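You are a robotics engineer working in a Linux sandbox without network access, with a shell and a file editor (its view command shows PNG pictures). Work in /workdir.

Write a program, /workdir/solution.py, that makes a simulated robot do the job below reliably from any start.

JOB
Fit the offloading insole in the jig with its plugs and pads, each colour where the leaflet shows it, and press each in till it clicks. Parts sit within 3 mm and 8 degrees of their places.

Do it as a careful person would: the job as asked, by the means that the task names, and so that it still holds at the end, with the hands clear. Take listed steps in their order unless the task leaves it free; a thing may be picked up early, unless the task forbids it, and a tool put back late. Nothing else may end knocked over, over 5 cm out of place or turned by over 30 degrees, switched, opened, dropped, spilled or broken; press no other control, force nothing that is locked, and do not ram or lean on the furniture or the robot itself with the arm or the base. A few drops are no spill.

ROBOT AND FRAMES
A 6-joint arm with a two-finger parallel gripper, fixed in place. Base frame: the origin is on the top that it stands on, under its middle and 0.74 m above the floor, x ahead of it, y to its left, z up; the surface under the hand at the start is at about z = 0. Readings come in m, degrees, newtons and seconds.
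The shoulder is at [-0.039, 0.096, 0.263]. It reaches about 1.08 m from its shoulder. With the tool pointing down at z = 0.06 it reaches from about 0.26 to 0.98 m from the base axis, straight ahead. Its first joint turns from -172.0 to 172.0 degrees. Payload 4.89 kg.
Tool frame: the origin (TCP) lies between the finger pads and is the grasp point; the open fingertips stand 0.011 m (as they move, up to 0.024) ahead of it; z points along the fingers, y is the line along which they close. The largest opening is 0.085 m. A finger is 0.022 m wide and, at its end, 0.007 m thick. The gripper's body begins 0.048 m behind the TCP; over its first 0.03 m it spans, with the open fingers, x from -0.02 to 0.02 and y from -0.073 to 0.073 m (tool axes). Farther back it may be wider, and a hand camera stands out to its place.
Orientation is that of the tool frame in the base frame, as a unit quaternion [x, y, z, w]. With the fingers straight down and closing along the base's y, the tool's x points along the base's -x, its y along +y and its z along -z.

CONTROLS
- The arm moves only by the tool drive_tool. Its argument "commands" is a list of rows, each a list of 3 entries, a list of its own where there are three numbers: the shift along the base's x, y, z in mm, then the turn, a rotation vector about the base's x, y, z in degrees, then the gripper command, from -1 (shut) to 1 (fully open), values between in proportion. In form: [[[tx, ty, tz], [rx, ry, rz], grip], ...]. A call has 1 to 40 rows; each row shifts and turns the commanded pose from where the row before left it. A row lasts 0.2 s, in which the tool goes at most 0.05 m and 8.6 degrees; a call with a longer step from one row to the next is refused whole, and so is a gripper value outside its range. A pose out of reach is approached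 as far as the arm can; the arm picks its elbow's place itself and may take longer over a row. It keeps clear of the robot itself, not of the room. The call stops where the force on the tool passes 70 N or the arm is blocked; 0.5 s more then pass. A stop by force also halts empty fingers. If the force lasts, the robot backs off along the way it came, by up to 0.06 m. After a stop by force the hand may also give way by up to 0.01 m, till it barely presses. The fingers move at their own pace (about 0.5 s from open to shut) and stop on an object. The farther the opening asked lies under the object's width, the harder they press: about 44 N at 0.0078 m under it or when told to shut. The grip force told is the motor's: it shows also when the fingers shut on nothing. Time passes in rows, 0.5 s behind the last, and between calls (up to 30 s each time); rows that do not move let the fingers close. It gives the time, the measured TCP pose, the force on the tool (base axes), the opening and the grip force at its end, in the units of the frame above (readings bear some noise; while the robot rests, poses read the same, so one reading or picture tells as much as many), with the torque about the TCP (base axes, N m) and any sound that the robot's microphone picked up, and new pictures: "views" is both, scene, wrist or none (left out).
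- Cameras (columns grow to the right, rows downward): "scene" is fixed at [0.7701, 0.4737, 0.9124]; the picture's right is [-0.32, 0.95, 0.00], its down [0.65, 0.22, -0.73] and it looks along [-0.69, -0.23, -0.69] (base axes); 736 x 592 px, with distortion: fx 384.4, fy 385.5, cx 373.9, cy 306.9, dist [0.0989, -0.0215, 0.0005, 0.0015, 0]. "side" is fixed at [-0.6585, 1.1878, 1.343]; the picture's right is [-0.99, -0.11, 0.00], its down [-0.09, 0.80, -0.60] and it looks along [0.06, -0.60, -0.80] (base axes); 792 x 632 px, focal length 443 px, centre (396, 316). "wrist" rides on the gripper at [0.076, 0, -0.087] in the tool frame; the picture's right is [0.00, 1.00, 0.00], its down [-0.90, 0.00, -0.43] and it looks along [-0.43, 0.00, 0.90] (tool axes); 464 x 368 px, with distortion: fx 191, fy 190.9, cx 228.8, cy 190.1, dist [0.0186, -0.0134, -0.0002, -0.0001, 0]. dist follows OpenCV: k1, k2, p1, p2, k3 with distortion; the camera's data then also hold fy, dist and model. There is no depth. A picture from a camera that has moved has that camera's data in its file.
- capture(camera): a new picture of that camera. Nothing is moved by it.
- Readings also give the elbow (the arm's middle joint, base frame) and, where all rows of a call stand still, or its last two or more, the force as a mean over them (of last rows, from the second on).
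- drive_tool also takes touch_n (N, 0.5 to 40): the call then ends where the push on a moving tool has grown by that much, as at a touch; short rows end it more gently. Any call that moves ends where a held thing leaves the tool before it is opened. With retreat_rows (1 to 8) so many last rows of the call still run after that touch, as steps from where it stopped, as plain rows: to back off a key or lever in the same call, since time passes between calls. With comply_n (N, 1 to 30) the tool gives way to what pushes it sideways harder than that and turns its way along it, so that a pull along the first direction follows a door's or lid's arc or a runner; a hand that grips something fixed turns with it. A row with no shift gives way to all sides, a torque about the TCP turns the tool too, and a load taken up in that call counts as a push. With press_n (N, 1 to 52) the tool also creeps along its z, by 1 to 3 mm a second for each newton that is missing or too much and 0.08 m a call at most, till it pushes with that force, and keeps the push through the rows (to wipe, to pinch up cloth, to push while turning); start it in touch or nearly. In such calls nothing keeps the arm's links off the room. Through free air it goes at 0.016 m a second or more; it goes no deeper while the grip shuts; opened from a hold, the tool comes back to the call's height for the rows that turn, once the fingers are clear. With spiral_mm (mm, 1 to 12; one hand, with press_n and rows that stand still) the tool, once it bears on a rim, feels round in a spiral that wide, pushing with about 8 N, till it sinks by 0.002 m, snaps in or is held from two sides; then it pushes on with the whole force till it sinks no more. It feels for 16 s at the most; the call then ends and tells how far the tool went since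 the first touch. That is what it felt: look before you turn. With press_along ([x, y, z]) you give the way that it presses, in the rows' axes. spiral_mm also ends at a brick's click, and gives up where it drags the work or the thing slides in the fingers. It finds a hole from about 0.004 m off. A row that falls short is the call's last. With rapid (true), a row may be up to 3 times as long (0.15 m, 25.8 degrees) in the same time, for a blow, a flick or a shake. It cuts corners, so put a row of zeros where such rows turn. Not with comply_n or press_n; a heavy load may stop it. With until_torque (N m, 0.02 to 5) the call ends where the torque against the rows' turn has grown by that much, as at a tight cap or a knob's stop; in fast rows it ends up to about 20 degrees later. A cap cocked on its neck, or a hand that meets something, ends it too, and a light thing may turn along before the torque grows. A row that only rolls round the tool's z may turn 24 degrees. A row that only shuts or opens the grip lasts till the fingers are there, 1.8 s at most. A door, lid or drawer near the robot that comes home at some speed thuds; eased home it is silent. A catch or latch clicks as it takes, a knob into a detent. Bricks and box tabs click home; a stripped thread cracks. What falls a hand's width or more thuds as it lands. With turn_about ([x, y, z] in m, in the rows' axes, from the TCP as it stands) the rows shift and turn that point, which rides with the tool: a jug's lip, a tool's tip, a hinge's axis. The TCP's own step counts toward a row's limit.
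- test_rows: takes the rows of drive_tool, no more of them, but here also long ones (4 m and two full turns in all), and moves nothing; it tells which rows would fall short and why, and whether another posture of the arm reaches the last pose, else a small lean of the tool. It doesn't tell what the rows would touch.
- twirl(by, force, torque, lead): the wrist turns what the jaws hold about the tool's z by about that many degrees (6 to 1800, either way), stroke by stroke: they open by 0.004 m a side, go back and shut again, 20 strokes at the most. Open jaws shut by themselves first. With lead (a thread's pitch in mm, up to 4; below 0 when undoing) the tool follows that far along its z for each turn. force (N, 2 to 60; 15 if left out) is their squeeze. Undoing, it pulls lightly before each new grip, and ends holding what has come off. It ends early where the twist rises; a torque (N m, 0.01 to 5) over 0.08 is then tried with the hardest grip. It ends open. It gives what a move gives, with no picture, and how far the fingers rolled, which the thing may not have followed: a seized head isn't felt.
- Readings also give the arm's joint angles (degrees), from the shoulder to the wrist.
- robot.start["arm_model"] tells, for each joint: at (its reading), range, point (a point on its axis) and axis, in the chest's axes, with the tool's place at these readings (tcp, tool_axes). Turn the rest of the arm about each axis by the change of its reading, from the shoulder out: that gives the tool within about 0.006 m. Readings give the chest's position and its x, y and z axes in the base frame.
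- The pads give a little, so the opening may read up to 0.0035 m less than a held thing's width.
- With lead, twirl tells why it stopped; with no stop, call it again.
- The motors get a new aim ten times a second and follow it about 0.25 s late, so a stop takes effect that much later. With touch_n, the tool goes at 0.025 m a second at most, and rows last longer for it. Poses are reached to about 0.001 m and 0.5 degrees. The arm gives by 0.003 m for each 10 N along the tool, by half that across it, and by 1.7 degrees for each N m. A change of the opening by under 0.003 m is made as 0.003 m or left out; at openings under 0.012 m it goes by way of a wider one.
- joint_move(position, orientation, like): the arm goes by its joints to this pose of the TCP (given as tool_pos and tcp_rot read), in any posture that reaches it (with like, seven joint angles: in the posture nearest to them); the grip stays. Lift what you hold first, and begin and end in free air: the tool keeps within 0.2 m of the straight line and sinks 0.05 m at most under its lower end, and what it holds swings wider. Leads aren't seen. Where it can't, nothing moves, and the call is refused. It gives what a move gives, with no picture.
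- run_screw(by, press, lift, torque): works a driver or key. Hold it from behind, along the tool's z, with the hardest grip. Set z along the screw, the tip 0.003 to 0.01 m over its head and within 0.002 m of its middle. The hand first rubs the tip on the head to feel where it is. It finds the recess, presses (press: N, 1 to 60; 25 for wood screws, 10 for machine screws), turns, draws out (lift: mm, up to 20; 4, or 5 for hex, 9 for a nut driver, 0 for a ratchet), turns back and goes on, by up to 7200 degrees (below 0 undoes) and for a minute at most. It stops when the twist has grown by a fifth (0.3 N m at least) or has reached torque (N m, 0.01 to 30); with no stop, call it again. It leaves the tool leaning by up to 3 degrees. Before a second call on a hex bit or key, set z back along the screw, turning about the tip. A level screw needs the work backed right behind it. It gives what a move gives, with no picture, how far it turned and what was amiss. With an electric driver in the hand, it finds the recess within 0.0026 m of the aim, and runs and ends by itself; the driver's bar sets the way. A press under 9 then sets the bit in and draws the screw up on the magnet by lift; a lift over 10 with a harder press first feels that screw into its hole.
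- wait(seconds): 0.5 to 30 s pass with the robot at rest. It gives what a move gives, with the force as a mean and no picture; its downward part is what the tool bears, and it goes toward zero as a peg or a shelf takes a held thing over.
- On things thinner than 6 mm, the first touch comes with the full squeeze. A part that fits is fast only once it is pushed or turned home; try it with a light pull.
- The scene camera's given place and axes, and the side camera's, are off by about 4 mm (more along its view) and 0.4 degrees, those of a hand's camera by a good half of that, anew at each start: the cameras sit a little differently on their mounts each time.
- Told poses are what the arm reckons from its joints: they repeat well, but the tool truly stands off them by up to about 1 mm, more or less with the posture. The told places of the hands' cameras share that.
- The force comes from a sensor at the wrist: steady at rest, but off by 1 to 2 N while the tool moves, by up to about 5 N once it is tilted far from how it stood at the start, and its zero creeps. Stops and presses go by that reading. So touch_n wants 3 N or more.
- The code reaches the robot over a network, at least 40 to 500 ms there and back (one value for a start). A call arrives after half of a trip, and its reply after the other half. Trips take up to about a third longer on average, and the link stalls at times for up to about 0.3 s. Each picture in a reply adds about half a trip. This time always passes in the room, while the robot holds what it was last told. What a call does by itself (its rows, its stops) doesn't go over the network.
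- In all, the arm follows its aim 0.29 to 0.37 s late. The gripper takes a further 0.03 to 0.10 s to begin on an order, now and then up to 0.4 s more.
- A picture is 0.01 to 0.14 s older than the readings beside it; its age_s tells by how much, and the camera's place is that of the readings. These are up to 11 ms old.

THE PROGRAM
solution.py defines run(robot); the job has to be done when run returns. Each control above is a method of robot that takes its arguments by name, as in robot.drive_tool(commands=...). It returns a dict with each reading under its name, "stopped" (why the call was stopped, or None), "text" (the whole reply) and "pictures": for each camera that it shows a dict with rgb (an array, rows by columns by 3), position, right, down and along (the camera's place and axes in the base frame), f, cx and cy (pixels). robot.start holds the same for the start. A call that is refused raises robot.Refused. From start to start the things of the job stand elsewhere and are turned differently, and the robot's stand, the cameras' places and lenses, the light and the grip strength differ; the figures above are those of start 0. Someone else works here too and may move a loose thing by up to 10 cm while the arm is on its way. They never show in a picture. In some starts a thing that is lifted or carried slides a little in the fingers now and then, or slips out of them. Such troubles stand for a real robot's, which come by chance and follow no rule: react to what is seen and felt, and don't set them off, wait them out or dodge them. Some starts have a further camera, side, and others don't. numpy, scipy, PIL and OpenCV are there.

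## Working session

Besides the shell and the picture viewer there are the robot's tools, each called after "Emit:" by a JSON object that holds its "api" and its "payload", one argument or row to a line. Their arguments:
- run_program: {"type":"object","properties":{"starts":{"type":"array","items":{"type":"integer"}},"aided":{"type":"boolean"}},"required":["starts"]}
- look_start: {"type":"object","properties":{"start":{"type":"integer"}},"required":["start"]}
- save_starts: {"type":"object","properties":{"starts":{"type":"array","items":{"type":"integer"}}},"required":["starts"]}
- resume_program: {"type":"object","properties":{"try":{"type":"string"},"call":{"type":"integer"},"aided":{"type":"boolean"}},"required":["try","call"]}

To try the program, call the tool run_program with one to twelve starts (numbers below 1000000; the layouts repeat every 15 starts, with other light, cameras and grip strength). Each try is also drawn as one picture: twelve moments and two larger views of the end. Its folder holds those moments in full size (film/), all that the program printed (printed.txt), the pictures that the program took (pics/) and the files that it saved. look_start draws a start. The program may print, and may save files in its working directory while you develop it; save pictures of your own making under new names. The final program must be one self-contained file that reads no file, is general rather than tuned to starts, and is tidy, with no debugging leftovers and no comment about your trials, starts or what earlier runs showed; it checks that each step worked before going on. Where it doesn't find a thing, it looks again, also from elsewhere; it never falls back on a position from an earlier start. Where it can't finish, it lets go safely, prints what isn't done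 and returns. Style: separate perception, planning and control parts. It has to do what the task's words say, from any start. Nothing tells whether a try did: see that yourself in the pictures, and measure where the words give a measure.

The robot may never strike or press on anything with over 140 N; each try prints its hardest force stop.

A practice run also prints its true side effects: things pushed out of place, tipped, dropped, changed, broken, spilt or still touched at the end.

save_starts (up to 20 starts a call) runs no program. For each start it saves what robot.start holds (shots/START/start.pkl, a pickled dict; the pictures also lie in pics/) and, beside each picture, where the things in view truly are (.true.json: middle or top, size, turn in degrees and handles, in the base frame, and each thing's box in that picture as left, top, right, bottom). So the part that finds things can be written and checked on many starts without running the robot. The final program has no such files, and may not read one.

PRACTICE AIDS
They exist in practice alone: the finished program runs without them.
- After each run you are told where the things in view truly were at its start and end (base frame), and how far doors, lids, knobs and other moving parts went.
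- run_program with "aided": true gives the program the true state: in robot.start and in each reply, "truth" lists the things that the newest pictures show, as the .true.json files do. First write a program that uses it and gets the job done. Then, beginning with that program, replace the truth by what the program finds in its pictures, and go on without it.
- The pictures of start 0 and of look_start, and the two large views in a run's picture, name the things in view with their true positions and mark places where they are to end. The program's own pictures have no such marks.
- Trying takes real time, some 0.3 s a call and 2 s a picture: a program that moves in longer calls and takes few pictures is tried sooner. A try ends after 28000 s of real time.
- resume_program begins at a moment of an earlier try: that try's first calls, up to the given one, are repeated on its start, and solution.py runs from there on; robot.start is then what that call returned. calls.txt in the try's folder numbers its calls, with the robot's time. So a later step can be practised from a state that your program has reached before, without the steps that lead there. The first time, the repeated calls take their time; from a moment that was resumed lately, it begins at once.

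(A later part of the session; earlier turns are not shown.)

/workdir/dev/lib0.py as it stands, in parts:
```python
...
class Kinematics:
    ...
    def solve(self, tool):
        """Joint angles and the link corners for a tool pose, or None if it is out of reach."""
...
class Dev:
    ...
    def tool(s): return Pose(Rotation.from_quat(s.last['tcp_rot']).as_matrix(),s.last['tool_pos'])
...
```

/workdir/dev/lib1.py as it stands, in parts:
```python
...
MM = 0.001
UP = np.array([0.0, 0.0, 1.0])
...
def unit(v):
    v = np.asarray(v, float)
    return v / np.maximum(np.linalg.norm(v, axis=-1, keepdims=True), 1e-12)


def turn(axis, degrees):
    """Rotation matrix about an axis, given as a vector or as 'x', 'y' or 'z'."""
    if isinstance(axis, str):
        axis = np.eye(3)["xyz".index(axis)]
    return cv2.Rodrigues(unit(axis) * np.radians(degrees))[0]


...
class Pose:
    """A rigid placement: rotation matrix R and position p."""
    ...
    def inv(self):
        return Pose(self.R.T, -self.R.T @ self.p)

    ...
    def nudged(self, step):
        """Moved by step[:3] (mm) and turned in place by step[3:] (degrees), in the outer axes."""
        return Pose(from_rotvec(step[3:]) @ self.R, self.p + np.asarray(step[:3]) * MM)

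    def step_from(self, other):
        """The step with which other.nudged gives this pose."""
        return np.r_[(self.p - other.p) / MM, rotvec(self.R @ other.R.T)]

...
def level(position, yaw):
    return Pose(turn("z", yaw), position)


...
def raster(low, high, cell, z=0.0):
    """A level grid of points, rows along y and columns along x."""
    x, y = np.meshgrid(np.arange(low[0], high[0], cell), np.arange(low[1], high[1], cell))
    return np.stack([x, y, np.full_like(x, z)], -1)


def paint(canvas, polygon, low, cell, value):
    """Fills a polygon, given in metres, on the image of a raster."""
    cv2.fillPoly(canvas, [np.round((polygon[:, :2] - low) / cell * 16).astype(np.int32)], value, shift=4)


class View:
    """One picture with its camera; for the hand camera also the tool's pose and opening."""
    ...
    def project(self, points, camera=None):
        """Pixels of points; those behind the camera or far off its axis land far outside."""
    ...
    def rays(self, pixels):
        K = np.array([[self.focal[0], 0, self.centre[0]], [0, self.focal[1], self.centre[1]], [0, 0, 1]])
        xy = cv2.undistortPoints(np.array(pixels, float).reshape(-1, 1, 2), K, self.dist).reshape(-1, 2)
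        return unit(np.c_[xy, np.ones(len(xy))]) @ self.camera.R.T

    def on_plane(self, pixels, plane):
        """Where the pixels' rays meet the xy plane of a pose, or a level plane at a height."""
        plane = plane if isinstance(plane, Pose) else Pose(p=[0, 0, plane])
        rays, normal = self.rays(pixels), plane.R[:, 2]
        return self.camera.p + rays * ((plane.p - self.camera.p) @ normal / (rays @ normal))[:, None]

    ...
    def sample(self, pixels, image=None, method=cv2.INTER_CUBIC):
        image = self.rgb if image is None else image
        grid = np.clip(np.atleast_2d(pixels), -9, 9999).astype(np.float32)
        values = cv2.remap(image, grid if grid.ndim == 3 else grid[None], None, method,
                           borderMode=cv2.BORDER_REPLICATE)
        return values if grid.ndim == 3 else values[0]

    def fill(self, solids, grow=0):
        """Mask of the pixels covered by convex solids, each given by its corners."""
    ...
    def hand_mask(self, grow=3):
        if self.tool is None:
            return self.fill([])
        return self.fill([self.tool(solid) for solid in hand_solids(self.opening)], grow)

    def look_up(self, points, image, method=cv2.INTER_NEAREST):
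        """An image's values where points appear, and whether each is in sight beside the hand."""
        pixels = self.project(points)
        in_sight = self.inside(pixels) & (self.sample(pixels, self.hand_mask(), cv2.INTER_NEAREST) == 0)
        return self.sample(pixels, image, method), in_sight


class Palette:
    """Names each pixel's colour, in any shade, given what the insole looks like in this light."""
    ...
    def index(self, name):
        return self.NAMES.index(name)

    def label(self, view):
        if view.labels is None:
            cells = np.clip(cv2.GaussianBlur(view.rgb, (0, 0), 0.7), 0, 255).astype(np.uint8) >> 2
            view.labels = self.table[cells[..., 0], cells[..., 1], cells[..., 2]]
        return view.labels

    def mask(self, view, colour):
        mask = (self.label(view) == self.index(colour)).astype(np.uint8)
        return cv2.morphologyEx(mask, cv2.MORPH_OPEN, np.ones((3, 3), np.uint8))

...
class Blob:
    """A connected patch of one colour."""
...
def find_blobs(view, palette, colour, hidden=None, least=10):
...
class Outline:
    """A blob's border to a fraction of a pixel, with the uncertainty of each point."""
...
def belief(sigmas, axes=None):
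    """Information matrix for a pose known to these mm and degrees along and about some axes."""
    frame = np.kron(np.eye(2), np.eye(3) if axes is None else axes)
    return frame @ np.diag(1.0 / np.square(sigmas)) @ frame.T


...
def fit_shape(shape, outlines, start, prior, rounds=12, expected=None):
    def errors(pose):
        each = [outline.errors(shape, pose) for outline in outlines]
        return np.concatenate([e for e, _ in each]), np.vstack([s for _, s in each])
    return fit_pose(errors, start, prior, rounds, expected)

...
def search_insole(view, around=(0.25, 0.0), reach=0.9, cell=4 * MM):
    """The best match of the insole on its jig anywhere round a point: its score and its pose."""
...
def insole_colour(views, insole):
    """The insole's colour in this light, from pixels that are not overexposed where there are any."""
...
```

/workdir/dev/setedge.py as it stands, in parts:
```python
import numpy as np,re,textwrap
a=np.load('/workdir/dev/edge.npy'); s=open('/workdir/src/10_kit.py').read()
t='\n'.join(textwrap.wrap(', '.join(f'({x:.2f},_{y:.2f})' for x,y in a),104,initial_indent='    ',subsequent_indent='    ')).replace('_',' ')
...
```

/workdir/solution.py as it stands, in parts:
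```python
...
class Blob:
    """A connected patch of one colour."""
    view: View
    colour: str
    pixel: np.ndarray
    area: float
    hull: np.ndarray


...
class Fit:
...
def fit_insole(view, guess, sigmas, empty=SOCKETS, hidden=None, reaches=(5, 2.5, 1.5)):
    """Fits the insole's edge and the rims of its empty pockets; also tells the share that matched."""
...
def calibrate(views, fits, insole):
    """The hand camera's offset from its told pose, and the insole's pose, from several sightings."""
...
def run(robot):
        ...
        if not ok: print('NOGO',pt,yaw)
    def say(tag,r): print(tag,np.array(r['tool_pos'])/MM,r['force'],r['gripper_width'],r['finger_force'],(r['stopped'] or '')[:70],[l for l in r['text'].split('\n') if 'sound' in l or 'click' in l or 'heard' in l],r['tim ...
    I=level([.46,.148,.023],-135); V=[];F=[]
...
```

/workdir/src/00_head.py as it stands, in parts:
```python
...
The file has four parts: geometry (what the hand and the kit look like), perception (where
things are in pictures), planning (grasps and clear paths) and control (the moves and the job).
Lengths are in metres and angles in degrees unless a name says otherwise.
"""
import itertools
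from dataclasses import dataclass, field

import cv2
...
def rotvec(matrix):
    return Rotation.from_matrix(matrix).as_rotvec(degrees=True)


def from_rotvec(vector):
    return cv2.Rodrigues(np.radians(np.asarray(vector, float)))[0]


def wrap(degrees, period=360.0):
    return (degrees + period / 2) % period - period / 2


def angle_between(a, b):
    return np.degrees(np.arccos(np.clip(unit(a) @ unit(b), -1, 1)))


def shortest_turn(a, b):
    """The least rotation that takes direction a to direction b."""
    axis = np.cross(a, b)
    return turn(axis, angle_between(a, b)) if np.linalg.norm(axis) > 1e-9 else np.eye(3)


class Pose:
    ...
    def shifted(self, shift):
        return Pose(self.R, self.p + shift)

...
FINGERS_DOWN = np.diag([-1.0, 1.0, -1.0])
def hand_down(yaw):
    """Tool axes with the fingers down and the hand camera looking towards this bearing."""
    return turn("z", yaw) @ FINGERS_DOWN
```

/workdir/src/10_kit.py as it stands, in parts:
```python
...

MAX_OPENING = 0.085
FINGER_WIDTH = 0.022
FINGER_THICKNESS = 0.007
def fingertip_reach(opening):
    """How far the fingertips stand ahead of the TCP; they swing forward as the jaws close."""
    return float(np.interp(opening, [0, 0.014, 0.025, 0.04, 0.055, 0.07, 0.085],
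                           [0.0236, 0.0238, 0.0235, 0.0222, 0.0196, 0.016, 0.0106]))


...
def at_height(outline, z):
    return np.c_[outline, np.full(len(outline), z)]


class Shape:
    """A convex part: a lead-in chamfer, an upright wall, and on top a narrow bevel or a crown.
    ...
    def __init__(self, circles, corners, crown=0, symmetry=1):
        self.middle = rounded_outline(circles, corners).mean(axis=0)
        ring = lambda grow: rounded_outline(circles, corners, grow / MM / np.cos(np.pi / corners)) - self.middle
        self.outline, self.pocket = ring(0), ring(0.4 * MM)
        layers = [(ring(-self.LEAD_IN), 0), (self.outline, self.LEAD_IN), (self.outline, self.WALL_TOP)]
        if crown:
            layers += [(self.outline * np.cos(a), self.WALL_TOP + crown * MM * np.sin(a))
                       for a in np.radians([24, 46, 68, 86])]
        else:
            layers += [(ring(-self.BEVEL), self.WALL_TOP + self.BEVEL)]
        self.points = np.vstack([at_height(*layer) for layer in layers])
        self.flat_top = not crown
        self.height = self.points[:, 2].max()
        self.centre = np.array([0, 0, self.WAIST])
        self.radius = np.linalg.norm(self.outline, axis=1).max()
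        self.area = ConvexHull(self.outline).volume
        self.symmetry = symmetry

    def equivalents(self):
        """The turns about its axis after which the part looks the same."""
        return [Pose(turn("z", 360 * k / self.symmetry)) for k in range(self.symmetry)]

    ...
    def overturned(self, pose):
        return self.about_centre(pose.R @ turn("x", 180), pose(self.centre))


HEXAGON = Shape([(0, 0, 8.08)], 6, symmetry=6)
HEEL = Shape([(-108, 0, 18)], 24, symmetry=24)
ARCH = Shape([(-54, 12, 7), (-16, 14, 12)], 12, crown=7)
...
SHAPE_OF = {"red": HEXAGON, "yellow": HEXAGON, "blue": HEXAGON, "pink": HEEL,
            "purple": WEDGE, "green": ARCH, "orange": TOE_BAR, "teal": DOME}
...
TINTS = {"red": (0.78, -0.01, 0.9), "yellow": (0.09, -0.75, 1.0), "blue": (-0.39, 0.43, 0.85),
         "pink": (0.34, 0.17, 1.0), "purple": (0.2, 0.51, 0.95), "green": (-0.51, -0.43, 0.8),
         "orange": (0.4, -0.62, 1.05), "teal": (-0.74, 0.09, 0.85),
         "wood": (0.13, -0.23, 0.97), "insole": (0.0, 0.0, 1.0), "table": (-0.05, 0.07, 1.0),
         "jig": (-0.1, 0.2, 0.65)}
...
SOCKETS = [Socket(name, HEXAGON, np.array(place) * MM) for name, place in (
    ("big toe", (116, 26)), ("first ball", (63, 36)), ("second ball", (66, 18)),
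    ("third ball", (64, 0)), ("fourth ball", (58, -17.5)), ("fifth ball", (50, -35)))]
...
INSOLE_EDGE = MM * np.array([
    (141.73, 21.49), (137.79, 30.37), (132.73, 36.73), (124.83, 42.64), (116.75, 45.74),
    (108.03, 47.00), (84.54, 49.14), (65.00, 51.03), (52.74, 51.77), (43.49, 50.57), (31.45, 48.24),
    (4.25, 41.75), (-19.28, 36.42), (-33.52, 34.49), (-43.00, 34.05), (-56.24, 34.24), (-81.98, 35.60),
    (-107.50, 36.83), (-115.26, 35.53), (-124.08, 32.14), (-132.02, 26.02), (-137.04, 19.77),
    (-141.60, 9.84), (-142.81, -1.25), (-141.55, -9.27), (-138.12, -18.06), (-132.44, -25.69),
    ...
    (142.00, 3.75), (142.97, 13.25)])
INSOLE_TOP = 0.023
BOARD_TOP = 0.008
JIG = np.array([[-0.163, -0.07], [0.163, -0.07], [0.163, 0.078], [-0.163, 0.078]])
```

View /workdir/pics/v.png

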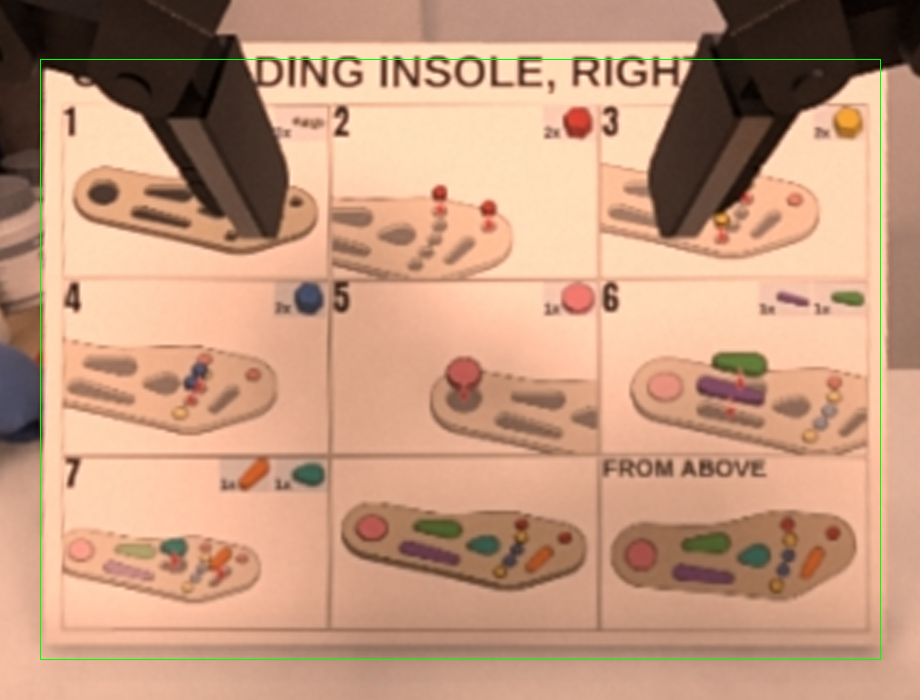

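```bash
cd /workdir
python - <<'E'
s=open('/workdir/src/10_kit.py').read()
s=s.replace('''        self.area = ConvexHull(self.outline).volume
''','''        moments = cv2.moments(np.float32(self.outline / MM))
        self.area = moments["m00"] * MM * MM
        self.centroid = np.array([moments["m10"], moments["m01"], 0]) / moments["m00"] * MM
''')
s=s.replace('''INSOLE_TOP = 0.023
BOARD_TOP = 0.008
JIG = np.array([[-0.163, -0.07], [0.163, -0.07], [0.163, 0.078], [-0.163, 0.078]])
''','''JIG = np.array([[-0.163, -0.07], [0.163, -0.07], [0.163, 0.078], [-0.163, 0.078]])
BOARD_TOP, JIG_TOP, INSOLE_TOP = 0.008, 0.011, 0.023
POCKET_DEPTH = 0.009

# The leaflet's frame lies on the table under the middle of its lower edge, with y to its back.
LEAFLET_WIDTH, LEAFLET_DEPTH, LEAFLET_HEIGHT = 0.42, 0.2, 0.265
SHEET = Pose(turn("x", 60))
PLAN_ORIGIN, PLAN_SCALE = np.array([0.136, 0.0517, 0]), 0.427
STEP_ORDER = ("red", "yellow", "blue", "pink", "purple", "green", "orange", "teal")
''')
open('/workdir/src/10_kit.py','w').write(s)
E
cat > src/26_leaflet.py <<'E'


# ======================================================================================
# Perception: the leaflet
# ======================================================================================

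def on_plan(place):
    """Where the leaflet's view from above shows a place of the insole, in the leaflet's frame."""
    return SHEET(PLAN_ORIGIN + PLAN_SCALE * np.array([place[0], place[1], 0]))


def locate_leaflet(view, palette, guess):
    """The leaflet's pose from the coloured pads in its view from above, or None."""
    marks = []
    for socket in SOCKETS:
        if socket.shape is not HEXAGON:
            colour = next(name for name, shape in SHAPE_OF.items() if shape is socket.shape)
            spot = on_plan(socket.place + socket.shape.centroid[:2])
            blobs = find_blobs(view, palette, colour, view.hand_mask())
            if blobs:
                marks.append((spot, view.on_plane([blob.pixel for blob in blobs], spot[2])))
    if len(marks) < 4:
        return None
    spots = np.array([spot for spot, _ in marks])
    best, least = None, 1.5 * MM
    for anchor in marks[0][1]:
        pose = Pose(guess.R, anchor - guess.R @ spots[0])
        seen = np.array([min(places, key=lambda p: np.linalg.norm(p - pose(spot))) for spot, places in marks])
        for use in itertools.combinations(range(len(marks)), 4):
            model, image = spots[list(use)], seen[list(use)]
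            spin = np.vdot((model - model.mean(axis=0))[:, :2] @ [1, 1j], (image - image.mean(axis=0))[:, :2] @ [1, 1j])
            R = turn("z", np.angle(spin, deg=True))
            pose = Pose(R, image.mean(axis=0) - R @ model.mean(axis=0))
            gap = np.linalg.norm(pose(model) - image, axis=1).max()
            if gap < least and np.linalg.norm(pose.p - guess.p) < 0.12:
                best, least = pose, gap
    return best


def read_colours(view, palette, leaflet):
    """The colour that the leaflet shows in each socket, or None if one of them is unclear."""
    colours = {}
    for socket in SOCKETS:
        choices = [name for name, shape in SHAPE_OF.items() if shape is socket.shape]
        if len(choices) > 1:
            pixel = view.project(leaflet(on_plan(socket.place)))
            tint = np.log((view.sample(pixel, cv2.GaussianBlur(view.rgb, (0, 0), 0.8))[0] + 2) / palette.white)
            gap = {name: np.linalg.norm(tint[[0, 2]] - tint[1] - TINTS[name][:2]) for name in choices}
            choices.sort(key=gap.get)
            if gap[choices[0]] > 0.75 * gap[choices[1]]:
                return None
        colours[socket] = choices[0]
    return colours
E
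cat > src/28_parts.py <<'E'


# ======================================================================================
# Perception: loose parts
# ======================================================================================

LYING_HEIGHT = 0.013


@dataclass(eq=False)
class Sighting:
    """A patch that may be a loose part; doubt grows as its size departs from the part's."""
    blob: Blob
    position: np.ndarray
    doubt: float

    @property
    def colour(self):
        return self.blob.colour


def well_seen(view, points):
    """Whether points appear clear of the hand, near enough and steeply enough to tell a part."""
    sight = points - view.camera.p
    distance = np.linalg.norm(sight, axis=-1)
    return view.look_up(points, view.rgb)[1] & (distance < 0.5) & (-sight[..., 2] > 0.6 * distance)


def sight_parts(view, palette, hidden):
    sightings = []
    for colour, shape in SHAPE_OF.items():
        for blob in find_blobs(view, palette, colour, hidden):
            position = view.on_plane([blob.pixel], LYING_HEIGHT)[0]
            sight = position - view.camera.p
            facing = unit(sight) @ view.camera.R[:, 2]
            size = blob.area * (sight @ sight) * facing ** 3 / view.focal.prod() / shape.area
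            span = np.linalg.norm(view.on_plane(blob.hull, LYING_HEIGHT) - position, axis=1).max()
            if 0.25 < size < 2.4 and span < 1.5 * shape.radius + 5 * MM and well_seen(view, position[None])[0]:
                sightings.append(Sighting(blob, position, abs(np.log(size))))
    return sightings


def triangulate(blobs):
    """The point nearest to the lines of sight of some blobs."""
    weight, pull = 1e-3 * np.outer(UP, UP), 1e-3 * LYING_HEIGHT * UP
    for blob in blobs:
        ray = blob.view.rays([blob.pixel])[0]
        across = np.eye(3) - np.outer(ray, ray)
        weight, pull = weight + across, pull + across @ blob.view.camera.p
    return np.linalg.solve(weight, pull)


def resting_ways(shape):
    """Rough attitudes, each with its turn about the vertical left open: upright first."""
    bearings = np.arange(0, 360 / shape.symmetry, 30 if shape.flat_top else 90)
    tilts = (35, 90) if shape.flat_top else (30, 90, 155)
    ways = [np.eye(3)] + [turn("x", tilt) @ turn("z", b) for tilt in tilts for b in bearings]
    if shape.flat_top:
        return ways
    axis = np.linalg.eigh(np.cov(shape.outline.T))[1][:, 1]
    return [way @ turn("z", -np.degrees(np.arctan2(axis[1], axis[0]))) for way in ways + [turn("x", 180)]]


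def fit_part(shape, outlines):
    """The pose that explains a part's outlines best, however it lies."""
    middle = triangulate([outline.blob for outline in outlines])
    free = belief([30, 30, 30, 60, 60, 60])

    def posed(R):
        return Pose(R, middle - R @ (shape.centroid + [0, 0, shape.height / 2]))

    def roughness(pose):
        return sum(np.abs(outline.errors(shape, pose)[0] * outline.sigma).mean() for outline in outlines)

    fits = []
    for way in resting_ways(shape):
        start = min((posed(turn("z", yaw) @ way) for yaw in range(0, 360, 20)), key=roughness)
        fits.append(fit_shape(shape, outlines, start, free, 8))
    fits.sort(key=lambda fit: fit.misfit)
    best = min((fit_shape(shape, outlines, fit.pose, free, 20) for fit in fits[:4]), key=lambda fit: fit.misfit)
    if shape.flat_top and best.pose.tilt > 90:
        best.pose = shape.overturned(best.pose)
    if best.pose.tilt < 0.6 * np.degrees(np.arcsin(BOARD_TOP / 2 / shape.radius)):
        return settle(shape, outlines, best.pose)
    return best


def settle(shape, outlines, pose):
    """Refits a part that lies flat, drawn towards the height of the nearest surface."""
    floor = min((0, BOARD_TOP, JIG_TOP, INSOLE_TOP), key=lambda z: abs(z - pose.p[2]))
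    fit = fit_shape(shape, outlines, level([*pose.p[:2], floor], pose.yaw), belief([30, 30, 30, 0.01, 0.01, 60]))
    fit.pose = level(fit.pose.p + UP * np.clip(floor - fit.pose.p[2], -MM, MM) / 2, fit.pose.yaw)
    return fit


def right_way_up(shape, pose, outline):
    """Evidence (above 0: for) that a flat-topped part has its ends as in the pose and not swapped.

    The underside's chamfer is twice as wide as the top's bevel, which shows in the shading
    across each edge that faces the camera.
    """
    view = outline.view
    pose = fit_shape(shape, [outline], pose, belief([1, 1, 1, 1, 1, 2])).pose
    steps = np.arange(-2.5, 12, 0.5)
    profiles = []
    for (a, b), (z, end) in itertools.product(zip(shape.outline, np.roll(shape.outline, -1, axis=0)),
                                              ((shape.WALL_TOP, 1), (shape.LEAD_IN, -1))):
        rim = at_height(np.linspace(a, b, 12)[2:-2], z)
        outward = np.r_[unit([b[1] - a[1], a[0] - b[0]]), 0]
        if unit(view.camera.p - pose(rim[4])) @ pose.R @ unit(outward + end * UP) < 0.45:
            continue
        pixels = view.project(pose(rim))
        along = unit(pixels[-1] - pixels[0])
        across = (view.project(pose(rim + (end * UP - outward) * MM)) - pixels).mean(axis=0)
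        across -= (across @ along) * along
        widths = np.linalg.norm(across) / MM * np.array([shape.BEVEL, shape.LEAD_IN])[::end]
        if widths.max() > 2.5:
            at = steps[steps < widths.max() + 3]
            profile = view.sample(pixels[:, None] + at[:, None] * unit(across)).mean(axis=0)
            profiles.append((at, profile, widths))
    if not profiles:
        return 0.0
    errors = np.array([[[band_error(at, profile, width, blur) for width in widths]
                        for at, profile, widths in profiles] for blur in (0.6, 0.8, 1.05, 1.35)])
    kept, swapped = errors.sum(axis=1).min(axis=0) + 10 * len(profiles)
    return float(np.log(swapped / kept))


def band_error(at, profile, width, blur):
    """What is left of a profile after fitting a blurred band of this width between two surfaces."""
    errors = []
    for shift in (-0.4, -0.2, 0, 0.2, 0.4):
        edges = [0.5 + 0.5 * np.tanh(0.85 * (at - shift - place) / blur) for place in (0, width)]
        terms = np.stack([np.ones_like(at), at, *edges], axis=1)
        errors.append(np.square(profile - terms @ np.linalg.lstsq(terms, profile, rcond=None)[0]).sum())
    return min(errors)


class Terrain:
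    """The heights round a part: table, boards, the jig and other parts, but not the part itself."""

    REACH, CELL, CLUTTER = 0.09, 1 * MM, 0.04

    def __init__(self, target, others, palette, insole, centre):
        view = target.blob.view
        self.low = centre[:2] - self.REACH
        grid = raster(self.low, centre[:2] + self.REACH, self.CELL, BOARD_TOP)
        labels, known = view.look_up(grid, palette.label(view))
        bare = labels == palette.index("table")
        known &= bare | (labels == palette.index("wood"))
        known &= view.look_up(grid, view.fill([view.on_plane(target.blob.hull, LYING_HEIGHT)], 2))[0] == 0
        known = ndimage.binary_erosion(known & bare) | ndimage.binary_erosion(known & ~bare)
        nearest = ndimage.distance_transform_edt(~known, return_distances=False, return_indices=True)
        heights = np.float32(np.where(bare[tuple(nearest)], 0, BOARD_TOP))
        paint(heights, insole(at_height(JIG, 0)), self.low, self.CELL, JIG_TOP)
        paint(heights, insole(at_height(INSOLE_EDGE * [1.06, 1.15], 0)), self.low, self.CELL, INSOLE_TOP)
        for other in others:
            paint(heights, other.blob.view.on_plane(other.blob.hull, LYING_HEIGHT), self.low, self.CELL, self.CLUTTER)
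        self.heights = cv2.dilate(heights, cv2.getStructuringElement(cv2.MORPH_ELLIPSE, (5, 5)))

    def under(self, points):
        cells = np.clip(np.round((points[..., :2] - self.low) / self.CELL).astype(int), 0, min(self.heights.shape) - 1)
        return self.heights[cells[..., 1], cells[..., 0]]


def find_heaps(view, palette, insole):
    """Posts (x, y, radius, height) that cover the cloth lying behind the boards."""
    cell = 0.01
    grid = insole(raster([-0.7, 0.2], [0.7, 0.5], cell, 0.01))
    cloth = view.look_up(grid, palette.mask(view, "blue"))[0] & well_seen(view, grid)
    cloth = ndimage.binary_opening(ndimage.binary_closing(cloth, np.ones((3, 3))), np.ones((4, 4)))
    heights = np.minimum(0.02 + 1.5 * cell * ndimage.distance_transform_edt(cloth), 0.11)
    posts = np.dstack([grid[..., :2], np.full(cloth.shape, cell), heights])
    return posts[::2, ::2][cloth[::2, ::2]]
E
cat src/[012]*.py > dev/lib1.py
cat > dev/t_parts.py <<'E'
from lib1 import *
import pickle,time
np.set_printoptions(precision=2,suppress=True,linewidth=250)
MOUNT = Pose(Rotation.from_matrix(np.array([[0, 1, 0], [-0.9026, 0, -0.4305], [-0.4305, 0, 0.9026]]).T).as_matrix(), [0.0758, -0.0006, -0.0856])
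def view(i):
    v=View(log[i]['pic']); v.camera=v.told@FIX; v.tool=v.told@MOUNT.inv(); v.opening=log[i].get('w',.085); return v
log=pickle.load(open('runs/003_start0/log.pkl','rb')); FIX=Pose(p=np.array([.12,.76,-3.57])*MM)
I=level([.222,.23,.023],-90); pal=Palette(insole_colour([view(i) for i in(6,7,8)],I))
for i in range(6):
    L=locate_leaflet(view(i),pal,level([.44,.24,0],-87))
    c=L and read_colours(view(i),pal,L)
    print(i,L and (L.p/MM,L.yaw),c and list(c.values())[:6])
log=pickle.load(open('runs/004_start10/log.pkl','rb')); pal=Palette([197,198,188])
FIX=MOUNT.inv()@MOUNT.nudged([.66,.96,-2.73,.05,-.02,.12])
for name,col,idx in[('soft plug','red',range(40,47)),('heel plug','pink',range(22,29)),('arch pad','green',range(13,20)),('toe bar','orange',range(31,38)),('forefoot dome','teal',range(48,54)),('side wedge','purple',range(53,59))]:
    sh=SHAPE_OF[col]; O=[]
    t=min([t for t in log[idx[-2]]['truth'] if t['name']==name],key=lambda t:np.linalg.norm(t['centre']-log[idx[-2]]['p']))
    for i in idx:
        v=view(i); uv=v.project(t['centre'])
        B=[b for b in find_blobs(v,pal,col) if np.linalg.norm(b.pixel-uv)<25 and b.pixel[1]<212]
        if B: O.append(Outline(max(B,key=lambda b:b.area)))
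    t0=time.time(); f=fit_part(sh,O[:4])
    print(name,len(O),f.pose.p/MM,f.pose.yaw,f.pose.tilt,t['yaw'],t['foot_top_z'],f.misfit,time.time()-t0)
    if sh.flat_top: print([(round(np.linalg.norm(o.view.camera.p-f.pose.p),3),round(right_way_up(sh,f.pose,o),2)) for o in O])
log=pickle.load(open('runs/006_start14/log.pkl','rb'))
FIX=MOUNT.inv()@MOUNT.nudged([-1.45,-0.6,-3.49,0.28,-0.21,-0.12])
I=level([.46006,.14771,.02292],-134.944)
pal=Palette(insole_colour([view(i) for i in range(4)],I)); sh=HEXAGON
for col,c,idx,hov in[('blue',[.609,.341,.013],range(13,18),(18,19,20,21)),('yellow',[.818,.464,.005],range(26,30),(30,31,32,33))]:
    O=[]
    for i in idx:
        v=view(i); O.append(Outline(min(find_blobs(v,pal,col),key=lambda b:np.linalg.norm(b.pixel-v.project(c)))))
    f=fit_part(sh,O); print(col,f.pose.p/MM,f.pose.tilt,f.misfit,[(round(np.linalg.norm(o.view.camera.p-f.pose.p),3),round(right_way_up(sh,f.pose,o),2)) for o in O])
    P=f.pose if col=='blue' else sh.overturned(f.pose)
    hold=view(hov[0]).tool.inv()@P
    for i in hov:
        v=view(i); E=v.tool@hold; hid=v.hand_mask(1)
        o=Outline(min(find_blobs(v,pal,col),key=lambda b:np.linalg.norm(b.pixel-v.project(E.p))),hid)
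        g=fit_shape(sh,[o],E,belief([2,1,.3,.5,2,2],v.tool.R)); print('  ',i,len(o.points),hold.p/MM,(v.tool.inv()@g.pose).step_from(hold),round(g.misfit,2))
for i in(12,24): print([(s.colour,s.position,round(s.doubt,2)) for s in sight_parts(view(i),pal,view(i).hand_mask())])
E
python dev/t_parts.py
```

```text
0 (array([438.29, 214.24,   0.  ]), np.float64(-89.8387072702632)) ['red', 'red', 'yellow', 'blue', 'blue', 'yellow']
1 None None
2 (array([437.79, 215.12,   0.  ]), np.float64(-89.79810518284278)) ['red', 'red', 'yellow', 'blue', 'blue', 'yellow']
3 (array([437.98, 215.11,   0.  ]), np.float64(-89.82011061140646)) ['red', 'red', 'yellow', 'blue', 'blue', 'yellow']
4 (array([438.19, 214.99,   0.  ]), np.float64(-89.88199894845253)) ['red', 'red', 'yellow', 'blue', 'blue', 'yellow']
5 (array([472.22, 347.76,   0.  ]), np.float64(-100.79585734314489)) None
soft plug 7 [240.65 601.9    7.77] -83.21332658187237 0.0 96.0 [0.008, 0.019] 0.42065424939117896 0.12787437438964844
[(np.float64(0.123), 0.0), (np.float64(0.123), 0.0), (np.float64(0.124), 0.0), (np.float64(0.123), 0.0), (np.float64(0.123), 0.0), (np.float64(0.123), 0.0), (np.float64(0.124), 0.0)]
heel plug 7 [376.7  605.81   7.74] -61.10526795885532 0.0 41.0 [0.008, 0.019] 0.4110611838349634 0.10567545890808105
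[(np.float64(0.123), 1.5), (np.float64(0.123), 2.1), (np.float64(0.123), 1.28), (np.float64(0.122), 2.67), (np.float64(0.122), 2.79), (np.float64(0.124), 0.0), (np.float64(0.123), 0.0)]
arch pad 4 [359.58 515.62   7.8 ] -88.25595655849733 0.0 -88.0 [0.008, 0.025] 0.6806560313136623 0.3501579761505127
toe bar 7 [213.53 670.94   7.72] -128.85496363356225 0.0 -129.0 [0.008, 0.021] 0.6758204553646215 0.2903110980987549
forefoot dome 6 [380.09   4.07   7.94] 77.70900829306682 0.0 78.0 [0.008, 0.023] 0.42903163618842644 0.2851715087890625
side wedge 6 [ 315.3  -221.79    7.89] -15.564546855598849 0.0 -16.0 [0.008, 0.021] 0.4715904127376254 0.3103768825531006
blue [609.19 340.9    8.13] 0.0 0.7175041088642539 [(np.float64(0.126), 0.0), (np.float64(0.149), 0.0), (np.float64(0.151), 0.0), (np.float64(0.08), 0.82), (np.float64(0.08), 1.63)]
   18 23 [ 0.26 -0.28 28.33] [ 0.15  0.55  0.1  -0.01 -0.28  0.64] 0.91
   19 26 [ 0.26 -0.28 28.33] [ 1.3   0.17 -0.01  0.   -0.04  0.  ] 3.3
   20 19 [ 0.26 -0.28 28.33] [ 0.4   0.54 -0.01  0.    0.07  0.26] 2.04
   21 22 [ 0.26 -0.28 28.33] [ 0.51  0.32 -0.06  0.01  0.06 -0.09] 1.68
yellow [818.07 463.87  -0.33] 0.0 0.8026558978885792 [(np.float64(0.157), 0.0), (np.float64(0.158), 0.0), (np.float64(0.089), -1.56), (np.float64(0.088), -1.11)]
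   30 26 [-0.34  1.04 17.37] [ 0.03 -0.6   0.1  -0.01 -0.01  0.3 ] 0.73
   31 25 [-0.34  1.04 17.37] [ 1.07 -0.34 -0.01  0.01  0.16  0.03] 3.22
   32 22 [-0.34  1.04 17.37] [ 0.14 -0.99 -0.02  0.01  0.15  0.4 ] 1.53
   33 26 [-0.34  1.04 17.37] [ 0.54 -0.6  -0.11  0.01  0.23  0.15] 1.11
[('red', array([0.65, 0.43, 0.01]), np.float64(0.11)), ('blue', array([0.61, 0.34, 0.01]), np.float64(0.15)), ('green', array([0.8 , 0.25, 0.01]), np.float64(0.24))]
[('blue', array([0.42, 0.11, 0.01]), np.float64(0.07))]
```

```bash
cd /workdir && cat > dev/t_hand.py <<'E'
from lib1 import *
import pickle,time
np.set_printoptions(precision=2,suppress=True,linewidth=250)
MOUNT = Pose(Rotation.from_matrix(np.array([[0, 1, 0], [-0.9026, 0, -0.4305], [-0.4305, 0, 0.9026]]).T).as_matrix(), [0.0758, -0.0006, -0.0856])
def view(i):
    v=View(log[i]['pic']); v.camera=v.told@FIX; v.tool=v.told@MOUNT.inv(); v.opening=log[i].get('w',.085); return v
log=pickle.load(open('runs/006_start14/log.pkl','rb'))
FIX=MOUNT.inv()@MOUNT.nudged([-1.45,-0.6,-3.49,0.28,-0.21,-0.12])
I=level([.46006,.14771,.02292],-134.944)
pal=Palette(insole_colour([view(i) for i in range(4)],I)); sh=HEXAGON; ims=[]
for col,P,hov in[('blue',level([.60919,.3409,.00813],0),(18,19,20,21)),('yellow',sh.overturned(level([.81807,.46387,-.00033],-13)),(30,31,32,33))]:
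    hold=view(hov[0]).tool.inv()@P
    for i in hov:
        v=view(i); E=v.tool@hold; hid=v.hand_mask(1)
        b=min(find_blobs(v,pal,col),key=lambda b:np.linalg.norm(b.pixel-v.project(E.p)))
        o=Outline(b,hid)
        o2=Outline(Blob(v,col,b.pixel,b.area,cv2.convexHull(np.float32(v.project(E(sh.points))))[:,0]),hid)
        for oo in(o,o2):
            g=fit_shape(sh,[oo],E,belief([2,1,.3,.5,2,2],v.tool.R)); print('  ',i,len(oo.points),(v.tool.inv()@g.pose).step_from(hold),round(g.misfit,2))
        c=np.array([232,216]); k=10
        M=np.array([[k,0,200-k*c[0]],[0,k,200-k*c[1]]],float); im=cv2.warpAffine(v.rgb*(1-.25*hid[...,None]*np.float32([0,1,1])),M,(400,400),flags=cv2.INTER_NEAREST).clip(0,255).astype(np.uint8)
        T=lambda p:(p@M[:,:2].T+M[:,2]).round().astype(np.int32)
        cv2.polylines(im,[cv2.convexHull(T(v.project(E(sh.points))))],True,(255,255,255),1)
        cv2.polylines(im,[T(b.hull)],True,(0,255,0),1)
        for q in T(o.points): cv2.circle(im,tuple(q.tolist()),3,(0,255,0),-1)
        for q in T(o2.points): cv2.circle(im,tuple(q.tolist()),2,(255,0,0),-1)
        ims.append(im)
cv2.imwrite('pics/v.png',np.vstack([np.hstack(ims[:4]),np.hstack(ims[4:])])[...,::-1])
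E
python dev/t_hand.py
```

```text
   18 23 [ 0.15  0.56  0.1  -0.   -0.28  0.46] 0.9
   18 29 [ 0.15  0.59  0.12 -0.    0.    0.  ] 0.29
   19 26 [ 1.32  0.23 -0.01  0.01 -0.04 -0.04] 3.32
   19 23 [ 0.34  0.5  -0.03  0.01  0.01  0.15] 1.78
   20 19 [ 0.39  0.55 -0.01  0.    0.09  0.26] 2.03
   20 20 [ 0.39  0.57 -0.02 -0.01  0.2   0.42] 0.8
   21 22 [ 0.5   0.33 -0.06  0.01  0.06 -0.11] 1.68
   21 28 [ 0.78  0.24 -0.06  0.    0.07  0.12] 2.04
   30 26 [ 0.05 -0.54  0.07 -0.    0.04  0.28] 0.76
   30 29 [-0.01 -0.7   0.13 -0.01 -0.    0.31] 0.48
   31 25 [ 1.08 -0.34 -0.01  0.01  0.16  0.01] 3.2
   31 26 [ 0.48 -0.66 -0.04  0.02  0.12  0.03] 2.66
   32 22 [ 0.12 -1.   -0.02  0.    0.17  0.69] 1.54
   32 26 [ 0.14 -0.9  -0.05 -0.    0.11  0.69] 1.63
   33 26 [ 0.56 -0.6  -0.11  0.01  0.23  0.18] 1.11
   33 27 [ 0.51 -0.64 -0.1   0.01  0.23  0.15] 1.3
```

View /workdir/pics/v.png

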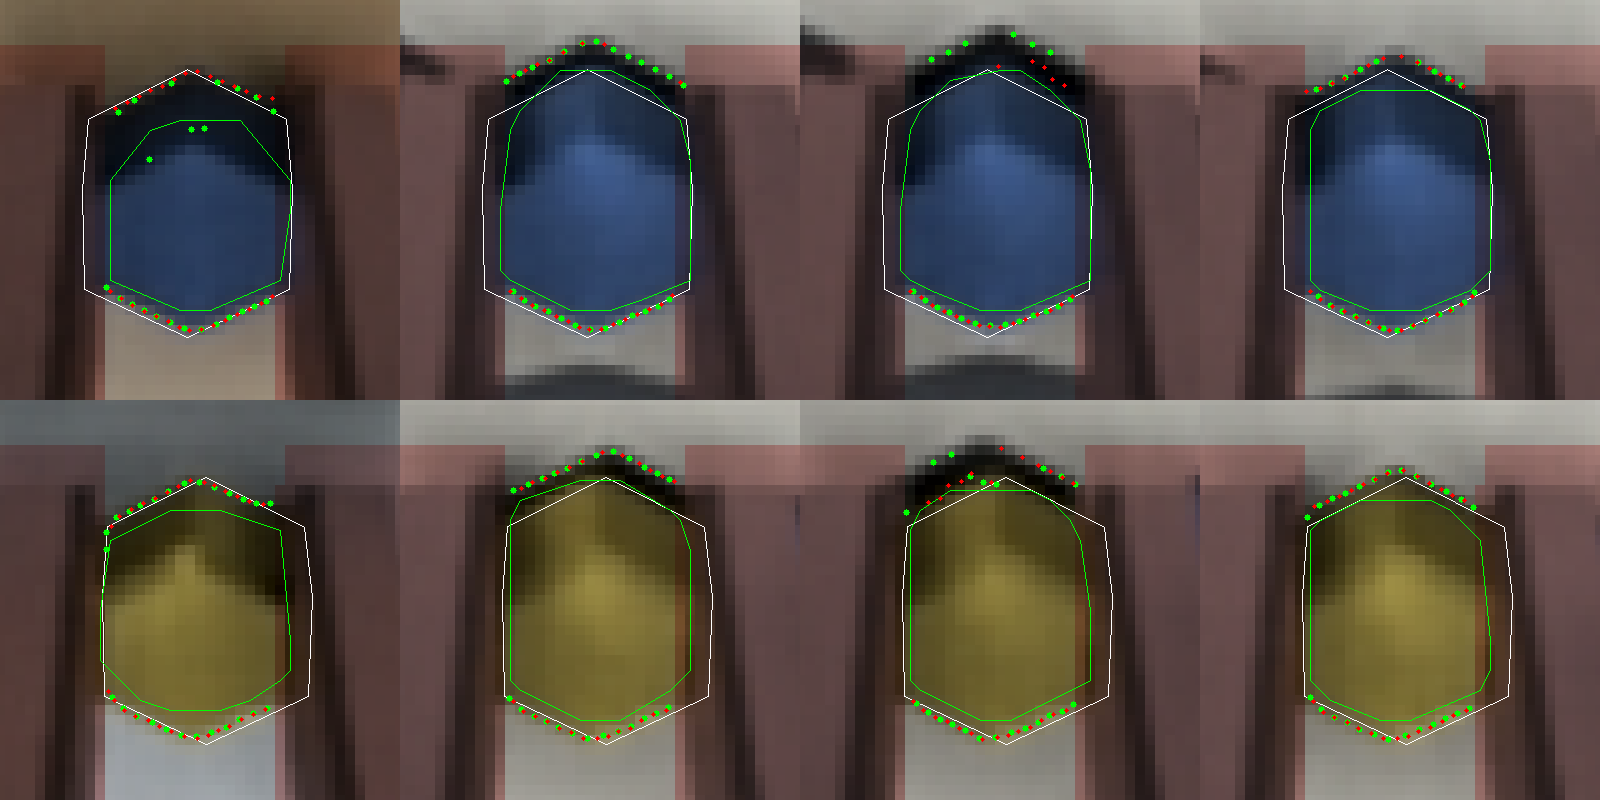

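```bash
cd /workdir && python - <<'E'
s=open('src/00_head.py').read()
s=s.replace("import itertools\nfrom dataclasses import dataclass, field\n","import functools\nimport itertools\nfrom dataclasses import dataclass\n")
open('src/00_head.py','w').write(s)
s=open('src/10_kit.py').read()
s=s.replace("MAX_OPENING = 0.085\n","MAX_OPENING, REST_OPENING = 0.085, 0.026\n").replace("HEEL = Shape([(-108, 0, 18)], 24, symmetry=24)","HEEL = Shape([(-108, 0, 18)], 24, symmetry=12)")
open('src/10_kit.py','w').write(s)
s=open('src/26_leaflet.py').read()
s=s.replace("if gap < least and np.linalg.norm(pose.p - guess.p) < 0.12:","if gap < least and np.linalg.norm(pose.p - guess.p) < 0.12 and abs(wrap(pose.yaw - guess.yaw)) < 9:")
s=s.replace('''def locate_leaflet(''','''def leaflet_solid(leaflet):
    top = SHEET([0, LEAFLET_HEIGHT / SHEET.R[2, 1], 0])
    side = [(0, 0), (LEAFLET_DEPTH, 0), (top[1], top[2]), (LEAFLET_DEPTH, top[2])]
    return leaflet([(x, y, z) for x in (-LEAFLET_WIDTH / 2, LEAFLET_WIDTH / 2) for y, z in side])


def locate_leaflet(''')
open('src/26_leaflet.py','w').write(s)
s=open('src/28_parts.py').read()
s=s.replace('''    blob: Blob
    position: np.ndarray
    doubt: float

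    @property
    def colour(self):
        return self.blob.colour
''','''    colour: str
    position: np.ndarray
    doubt: float = 0.0
    blob: Blob = None
''').replace("Sighting(blob, position, abs(np.log(size)))","Sighting(colour, position, abs(np.log(size)), blob)")
s=s.replace('''class Terrain:''','''def fit_held(view, shape, expected, insole):
    """A held part's pose from its outline, leaving out the fingers and the edges behind it."""
    hidden = view.hand_mask(1)
    for polygon in [INSOLE_EDGE] + [socket.rim for socket in SOCKETS]:
        cv2.polylines(hidden, [np.int32(np.round(view.project(insole(at_height(polygon, 0)))))], True, 1, 4)
    fit, seen = Fit(expected, 9.0, np.zeros((6, 6))), 0
    for _ in range(3):
        hull = cv2.convexHull(np.float32(view.project(fit.pose(shape.points))))[:, 0]
        outline = Outline(Blob(view, "", hull.mean(axis=0), 0.0, hull), hidden)
        seen = len(outline.points)
        if seen < 6:
            break
        fit = fit_shape(shape, [outline], fit.pose, belief([1.5, 0.6, 0.2, 0.3, 1, 2], view.tool.R), 8, expected)
    return fit, seen


class Terrain:''')
s=s.replace('''        for other in others:
            paint(heights, other.blob.view.on_plane(other.blob.hull, LYING_HEIGHT), self.low, self.CELL, self.CLUTTER)
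''','''        for blob in (other.blob for other in others if other.blob):
            paint(heights, blob.view.on_plane(blob.hull, LYING_HEIGHT), self.low, self.CELL, self.CLUTTER)
''')
s=s.replace('''def find_heaps(''','''@dataclass
class Part:
    """A loose part as measured from close by."""
    colour: str
    shape: Shape
    pose: Pose
    terrain: Terrain
    way_up_known: bool

    @property
    def position(self):
        return self.pose(self.shape.centre)

    @property
    def upright(self):
        return self.way_up_known and self.pose.tilt < 1


def free_spots(view, palette, insole):
    """Points with bare table or bare board all round them, where a part can be put down."""
    disc = raster([-0.05, -0.05], [0.051, 0.051], 0.01)
    disc = disc[np.linalg.norm(disc, axis=-1) < 0.052]
    places = [(x, 0.14, 0, "table") for x in (-0.1, -0.05, 0, 0.05, 0.1)]
    places += [(side * x, y, BOARD_TOP, "wood") for side in (-1, 1) for x in (0.25, 0.31, 0.37)
               for y in (-0.04, 0.01, 0.06, 0.11)]
    spots = []
    for x, y, z, surface in places:
        spot = insole([x, y, z - INSOLE_TOP])
        labels, in_sight = view.look_up(spot + disc, palette.label(view))
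        if in_sight.all() and np.mean(labels == palette.index(surface)) > 0.85:
            spots.append(spot)
    return spots


def find_heaps(''')
open('src/28_parts.py','w').write(s)
E
cat > src/30_reach.py <<'E'


# ======================================================================================
# Planning: reach, clearance and routes
# ======================================================================================

@dataclass(frozen=True)
class Stance:
    """The wrist's posture and the jaws' opening. The flipped wrist reaches nearer to the base."""
    flipped: bool
    opening: float = REST_OPENING


class Kinematics:
    """The arm with its elbow up; the link lengths come from the robot's own model."""

    def __init__(self, start):
        model = start["arm_model"]
        point, axis = np.array(model["point"]), np.array(model["axis"])
        tcp, tool_z = np.array(model["tcp"]), np.array(model["tool_axes"])[2]
        self.origin = point[0] + start["chest position"]
        self.limits = np.array(model["range"])[[0, 1, 3, 4, 5, 6]]
        self.limits[2, 0] += 6
        self.upper_arm = np.linalg.norm(np.cross(point[3] - point[1], axis[1]))
        self.forearm = np.linalg.norm(np.cross(point[4] - point[3], axis[1]))
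        self.hand = (tcp - point[5]) @ tool_z
        self.wrist = abs((point[5] - tcp) @ axis[5])
        self.offset = (point[5] - point[0]) @ axis[1]

    def solve(self, tool, flipped):
        """The six joint angles and the links' corners for a tool pose; None if out of reach."""
        z, sign = tool.R[:, 2], -1 if flipped else 1
        hub = tool.p - self.hand * z - self.origin
        radius = np.hypot(hub[0], hub[1])
        if radius < self.offset + 0.02:
            return None
        pan = np.arctan2(hub[1], hub[0]) - np.arcsin(self.offset / radius)
        out, side = np.array([np.cos(pan), np.sin(pan), 0]), np.array([-np.sin(pan), np.cos(pan), 0])
        back = sign * unit(out * z[2] - UP * (out @ z))
        knuckle = hub + self.wrist * back
        r, h = knuckle @ out, knuckle[2]
        cosine = (r * r + h * h - self.upper_arm ** 2 - self.forearm ** 2) / (2 * self.upper_arm * self.forearm)
        if abs(cosine) > 1 or abs(z @ side) > 0.93:
            return None
        bend = np.arccos(cosine)
        lift = np.arctan2(r, h) - np.arctan2(self.forearm * np.sin(bend), self.upper_arm + self.forearm * cosine)
        pitch = lift + bend - np.arctan2(back[2], -back @ out)
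        roll = np.arctan2(-tool.R[:, 1] @ back, tool.R[:, 0] @ back)
        angles = np.degrees([pan, lift, bend, pitch, sign * np.arccos(z @ side), roll])
        angles[3] = self.limits[3].mean() + wrap(angles[3] - self.limits[3].mean())
        elbow, shoulder = self.upper_arm * (np.sin(lift) * out + np.cos(lift) * UP), self.offset * side
        return angles, self.origin + np.array([shoulder, shoulder + elbow, elbow, knuckle - shoulder, knuckle, hub])


def box_distance(points, low, high):
    out = np.maximum(np.subtract(low, points), np.subtract(points, high))
    return np.linalg.norm(np.maximum(out, 0), axis=-1) + np.minimum(out.max(axis=-1), 0)


def segment_distance(points, a, b):
    a, b = np.asarray(a, float), np.asarray(b, float)
    t = np.clip((points - a) @ (b - a) / ((b - a) @ (b - a)), 0, 1)
    return np.linalg.norm(points - a - t[:, None] * (b - a), axis=-1)


def chain(a, b, count, radius):
    """Balls (x, y, z, radius) along a link."""
    return np.c_[np.linspace(a, b, count), np.full(count, radius)]


HAND_BALLS = np.array([
    (0, 0, -0.21, 0.045), (0, 0, -0.17, 0.043), (0, 0, -0.135, 0.041), (0, 0, -0.105, 0.04), (0, 0, -0.07, 0.026),
    (0, 0.047, -0.065, 0.026), (0, -0.047, -0.065, 0.026), (0, 0.05, -0.035, 0.02), (0, -0.05, -0.035, 0.02),
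    (0.082, 0, -0.1, 0.027), (0.055, 0, -0.125, 0.025)])


def finger_corners(opening):
    tip = fingertip_reach(opening)
    return np.array([(x * FINGER_WIDTH / 2, side * (opening / 2 + y), tip - z) for x in (-1, 1) for side in (-1, 1)
                     for y, z in ((0, 0), (FINGER_THICKNESS, 0), (0.014, 0.012), (0.018, 0.03))])


class Room:
    """What the arm has to keep clear of, and routes that do."""

    MARGIN = 0.012
    TRAVEL_HEIGHT = 0.075

    def __init__(self, kinematics):
        self.kinematics = kinematics
        self.insole = None
        self.leaflet = None
        self.leaflet_play = 0.0
        self.heaps = np.zeros((0, 4))
        self.parts = np.zeros((0, 4))

    def wall_distance(self, points):
        """Distances from the tall things: the robot's stand with its mast, and the leaflet."""
        distance = np.minimum.reduce([
            box_distance(points, [-0.125, -0.217, 0.068], [0.152, 0.127, 0.1]),
            box_distance(points, [-0.11, -0.2, 0], [0.13, 0.11, 0.1]),
            segment_distance(points, [-0.085, -0.17, 0.1], [-0.085, -0.17, 1.1]) - 0.03])
        if self.leaflet is None:
            return distance
        local, half = self.leaflet.inv()(points), LEAFLET_WIDTH / 2 + 2 * self.leaflet_play
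        stand = box_distance(local, [-half, 0, 0], [half, LEAFLET_DEPTH, LEAFLET_HEIGHT])
        return np.minimum(distance, np.maximum(stand, local @ SHEET.R[:, 2]) - self.leaflet_play)

    def ground_distance(self, points):
        """Distances from the low things: boards, jig, cloth and loose parts."""
        distance = points[:, 2] - BOARD_TOP
        if self.insole is not None:
            jig = box_distance(self.insole.inv()(points), [*JIG[0], -INSOLE_TOP], [*JIG[2], 0.008])
            distance = np.minimum(distance, jig)
        posts = np.vstack([self.heaps, self.parts])
        if len(posts):
            aside = np.linalg.norm(points[:, None, :2] - posts[:, :2], axis=-1) - posts[:, 2]
            above = points[:, 2:] - posts[:, 3]
            distance = np.minimum(distance, np.hypot(np.maximum(aside, 0), np.maximum(above, 0)).min(axis=1))
        return distance

    def clearance(self, tool, stance, working=False):
        """The least gap of the arm at a pose; fingers at work are let down among the low things."""
        solution = self.kinematics.solve(tool, stance.flipped)
        if solution is None:
            return -1.0
        angles, corner = solution
        limits, origin = self.kinematics.limits, self.kinematics.origin
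        hand = np.c_[tool(HAND_BALLS[:, :3]), HAND_BALLS[:, 3]]
        wrist = np.vstack([chain(corner[3], corner[4], 4, 0.055), chain(corner[4], corner[5], 3, 0.055), hand])
        body = np.vstack([chain(corner[0], corner[1], 8, 0.06), chain(corner[2], corner[3], 9, 0.045), wrist])
        whole = np.vstack([body, np.pad(tool(finger_corners(stance.opening)), ((0, 0), (0, 1)))])
        low = body if working else whole
        return min(
            2 * MM * (np.minimum(angles - limits[:, 0], limits[:, 1] - angles).min() - 3),
            (self.wall_distance(whole[:, :3]) - whole[:, 3]).min(),
            (self.ground_distance(low[:, :3]) - low[:, 3]).min(),
            (segment_distance(wrist[:, :3], origin - 0.16 * UP, origin + 0.02 * UP) - 0.065 - wrist[:, 3]).min(),
            (segment_distance(wrist[:, :3], origin, corner[0]) - 0.065 - wrist[:, 3]).min(),
            (segment_distance(wrist[:, :3], corner[0], corner[1]) - 0.05 - wrist[:, 3]).min(),
            (segment_distance(hand[2:, :3], corner[2], corner[3]) - 0.045 - hand[2:, 3]).min())

    def postures_at(self, point):
        """The wrist postures in which the hand, pointing down and mostly free to turn, gets there."""
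        return [flipped for flipped in (False, True) if sum(
            self.clearance(Pose(hand_down(yaw), [*point[:2], z]), Stance(flipped), working=True) > self.MARGIN
            for yaw in range(0, 360, 45) for z in (0.045, 0.08)) >= 8]

    def in_line_of_sight(self, eye, point):
        return self.wall_distance(np.linspace(eye, point, 16)[:-2]).min() > 0.006

    def coordinates(self, tool, flipped):
        """Position, heading (counted on through full turns, as the last joint winds) and lean."""
        lean = shortest_turn(-UP, tool.R[:, 2])
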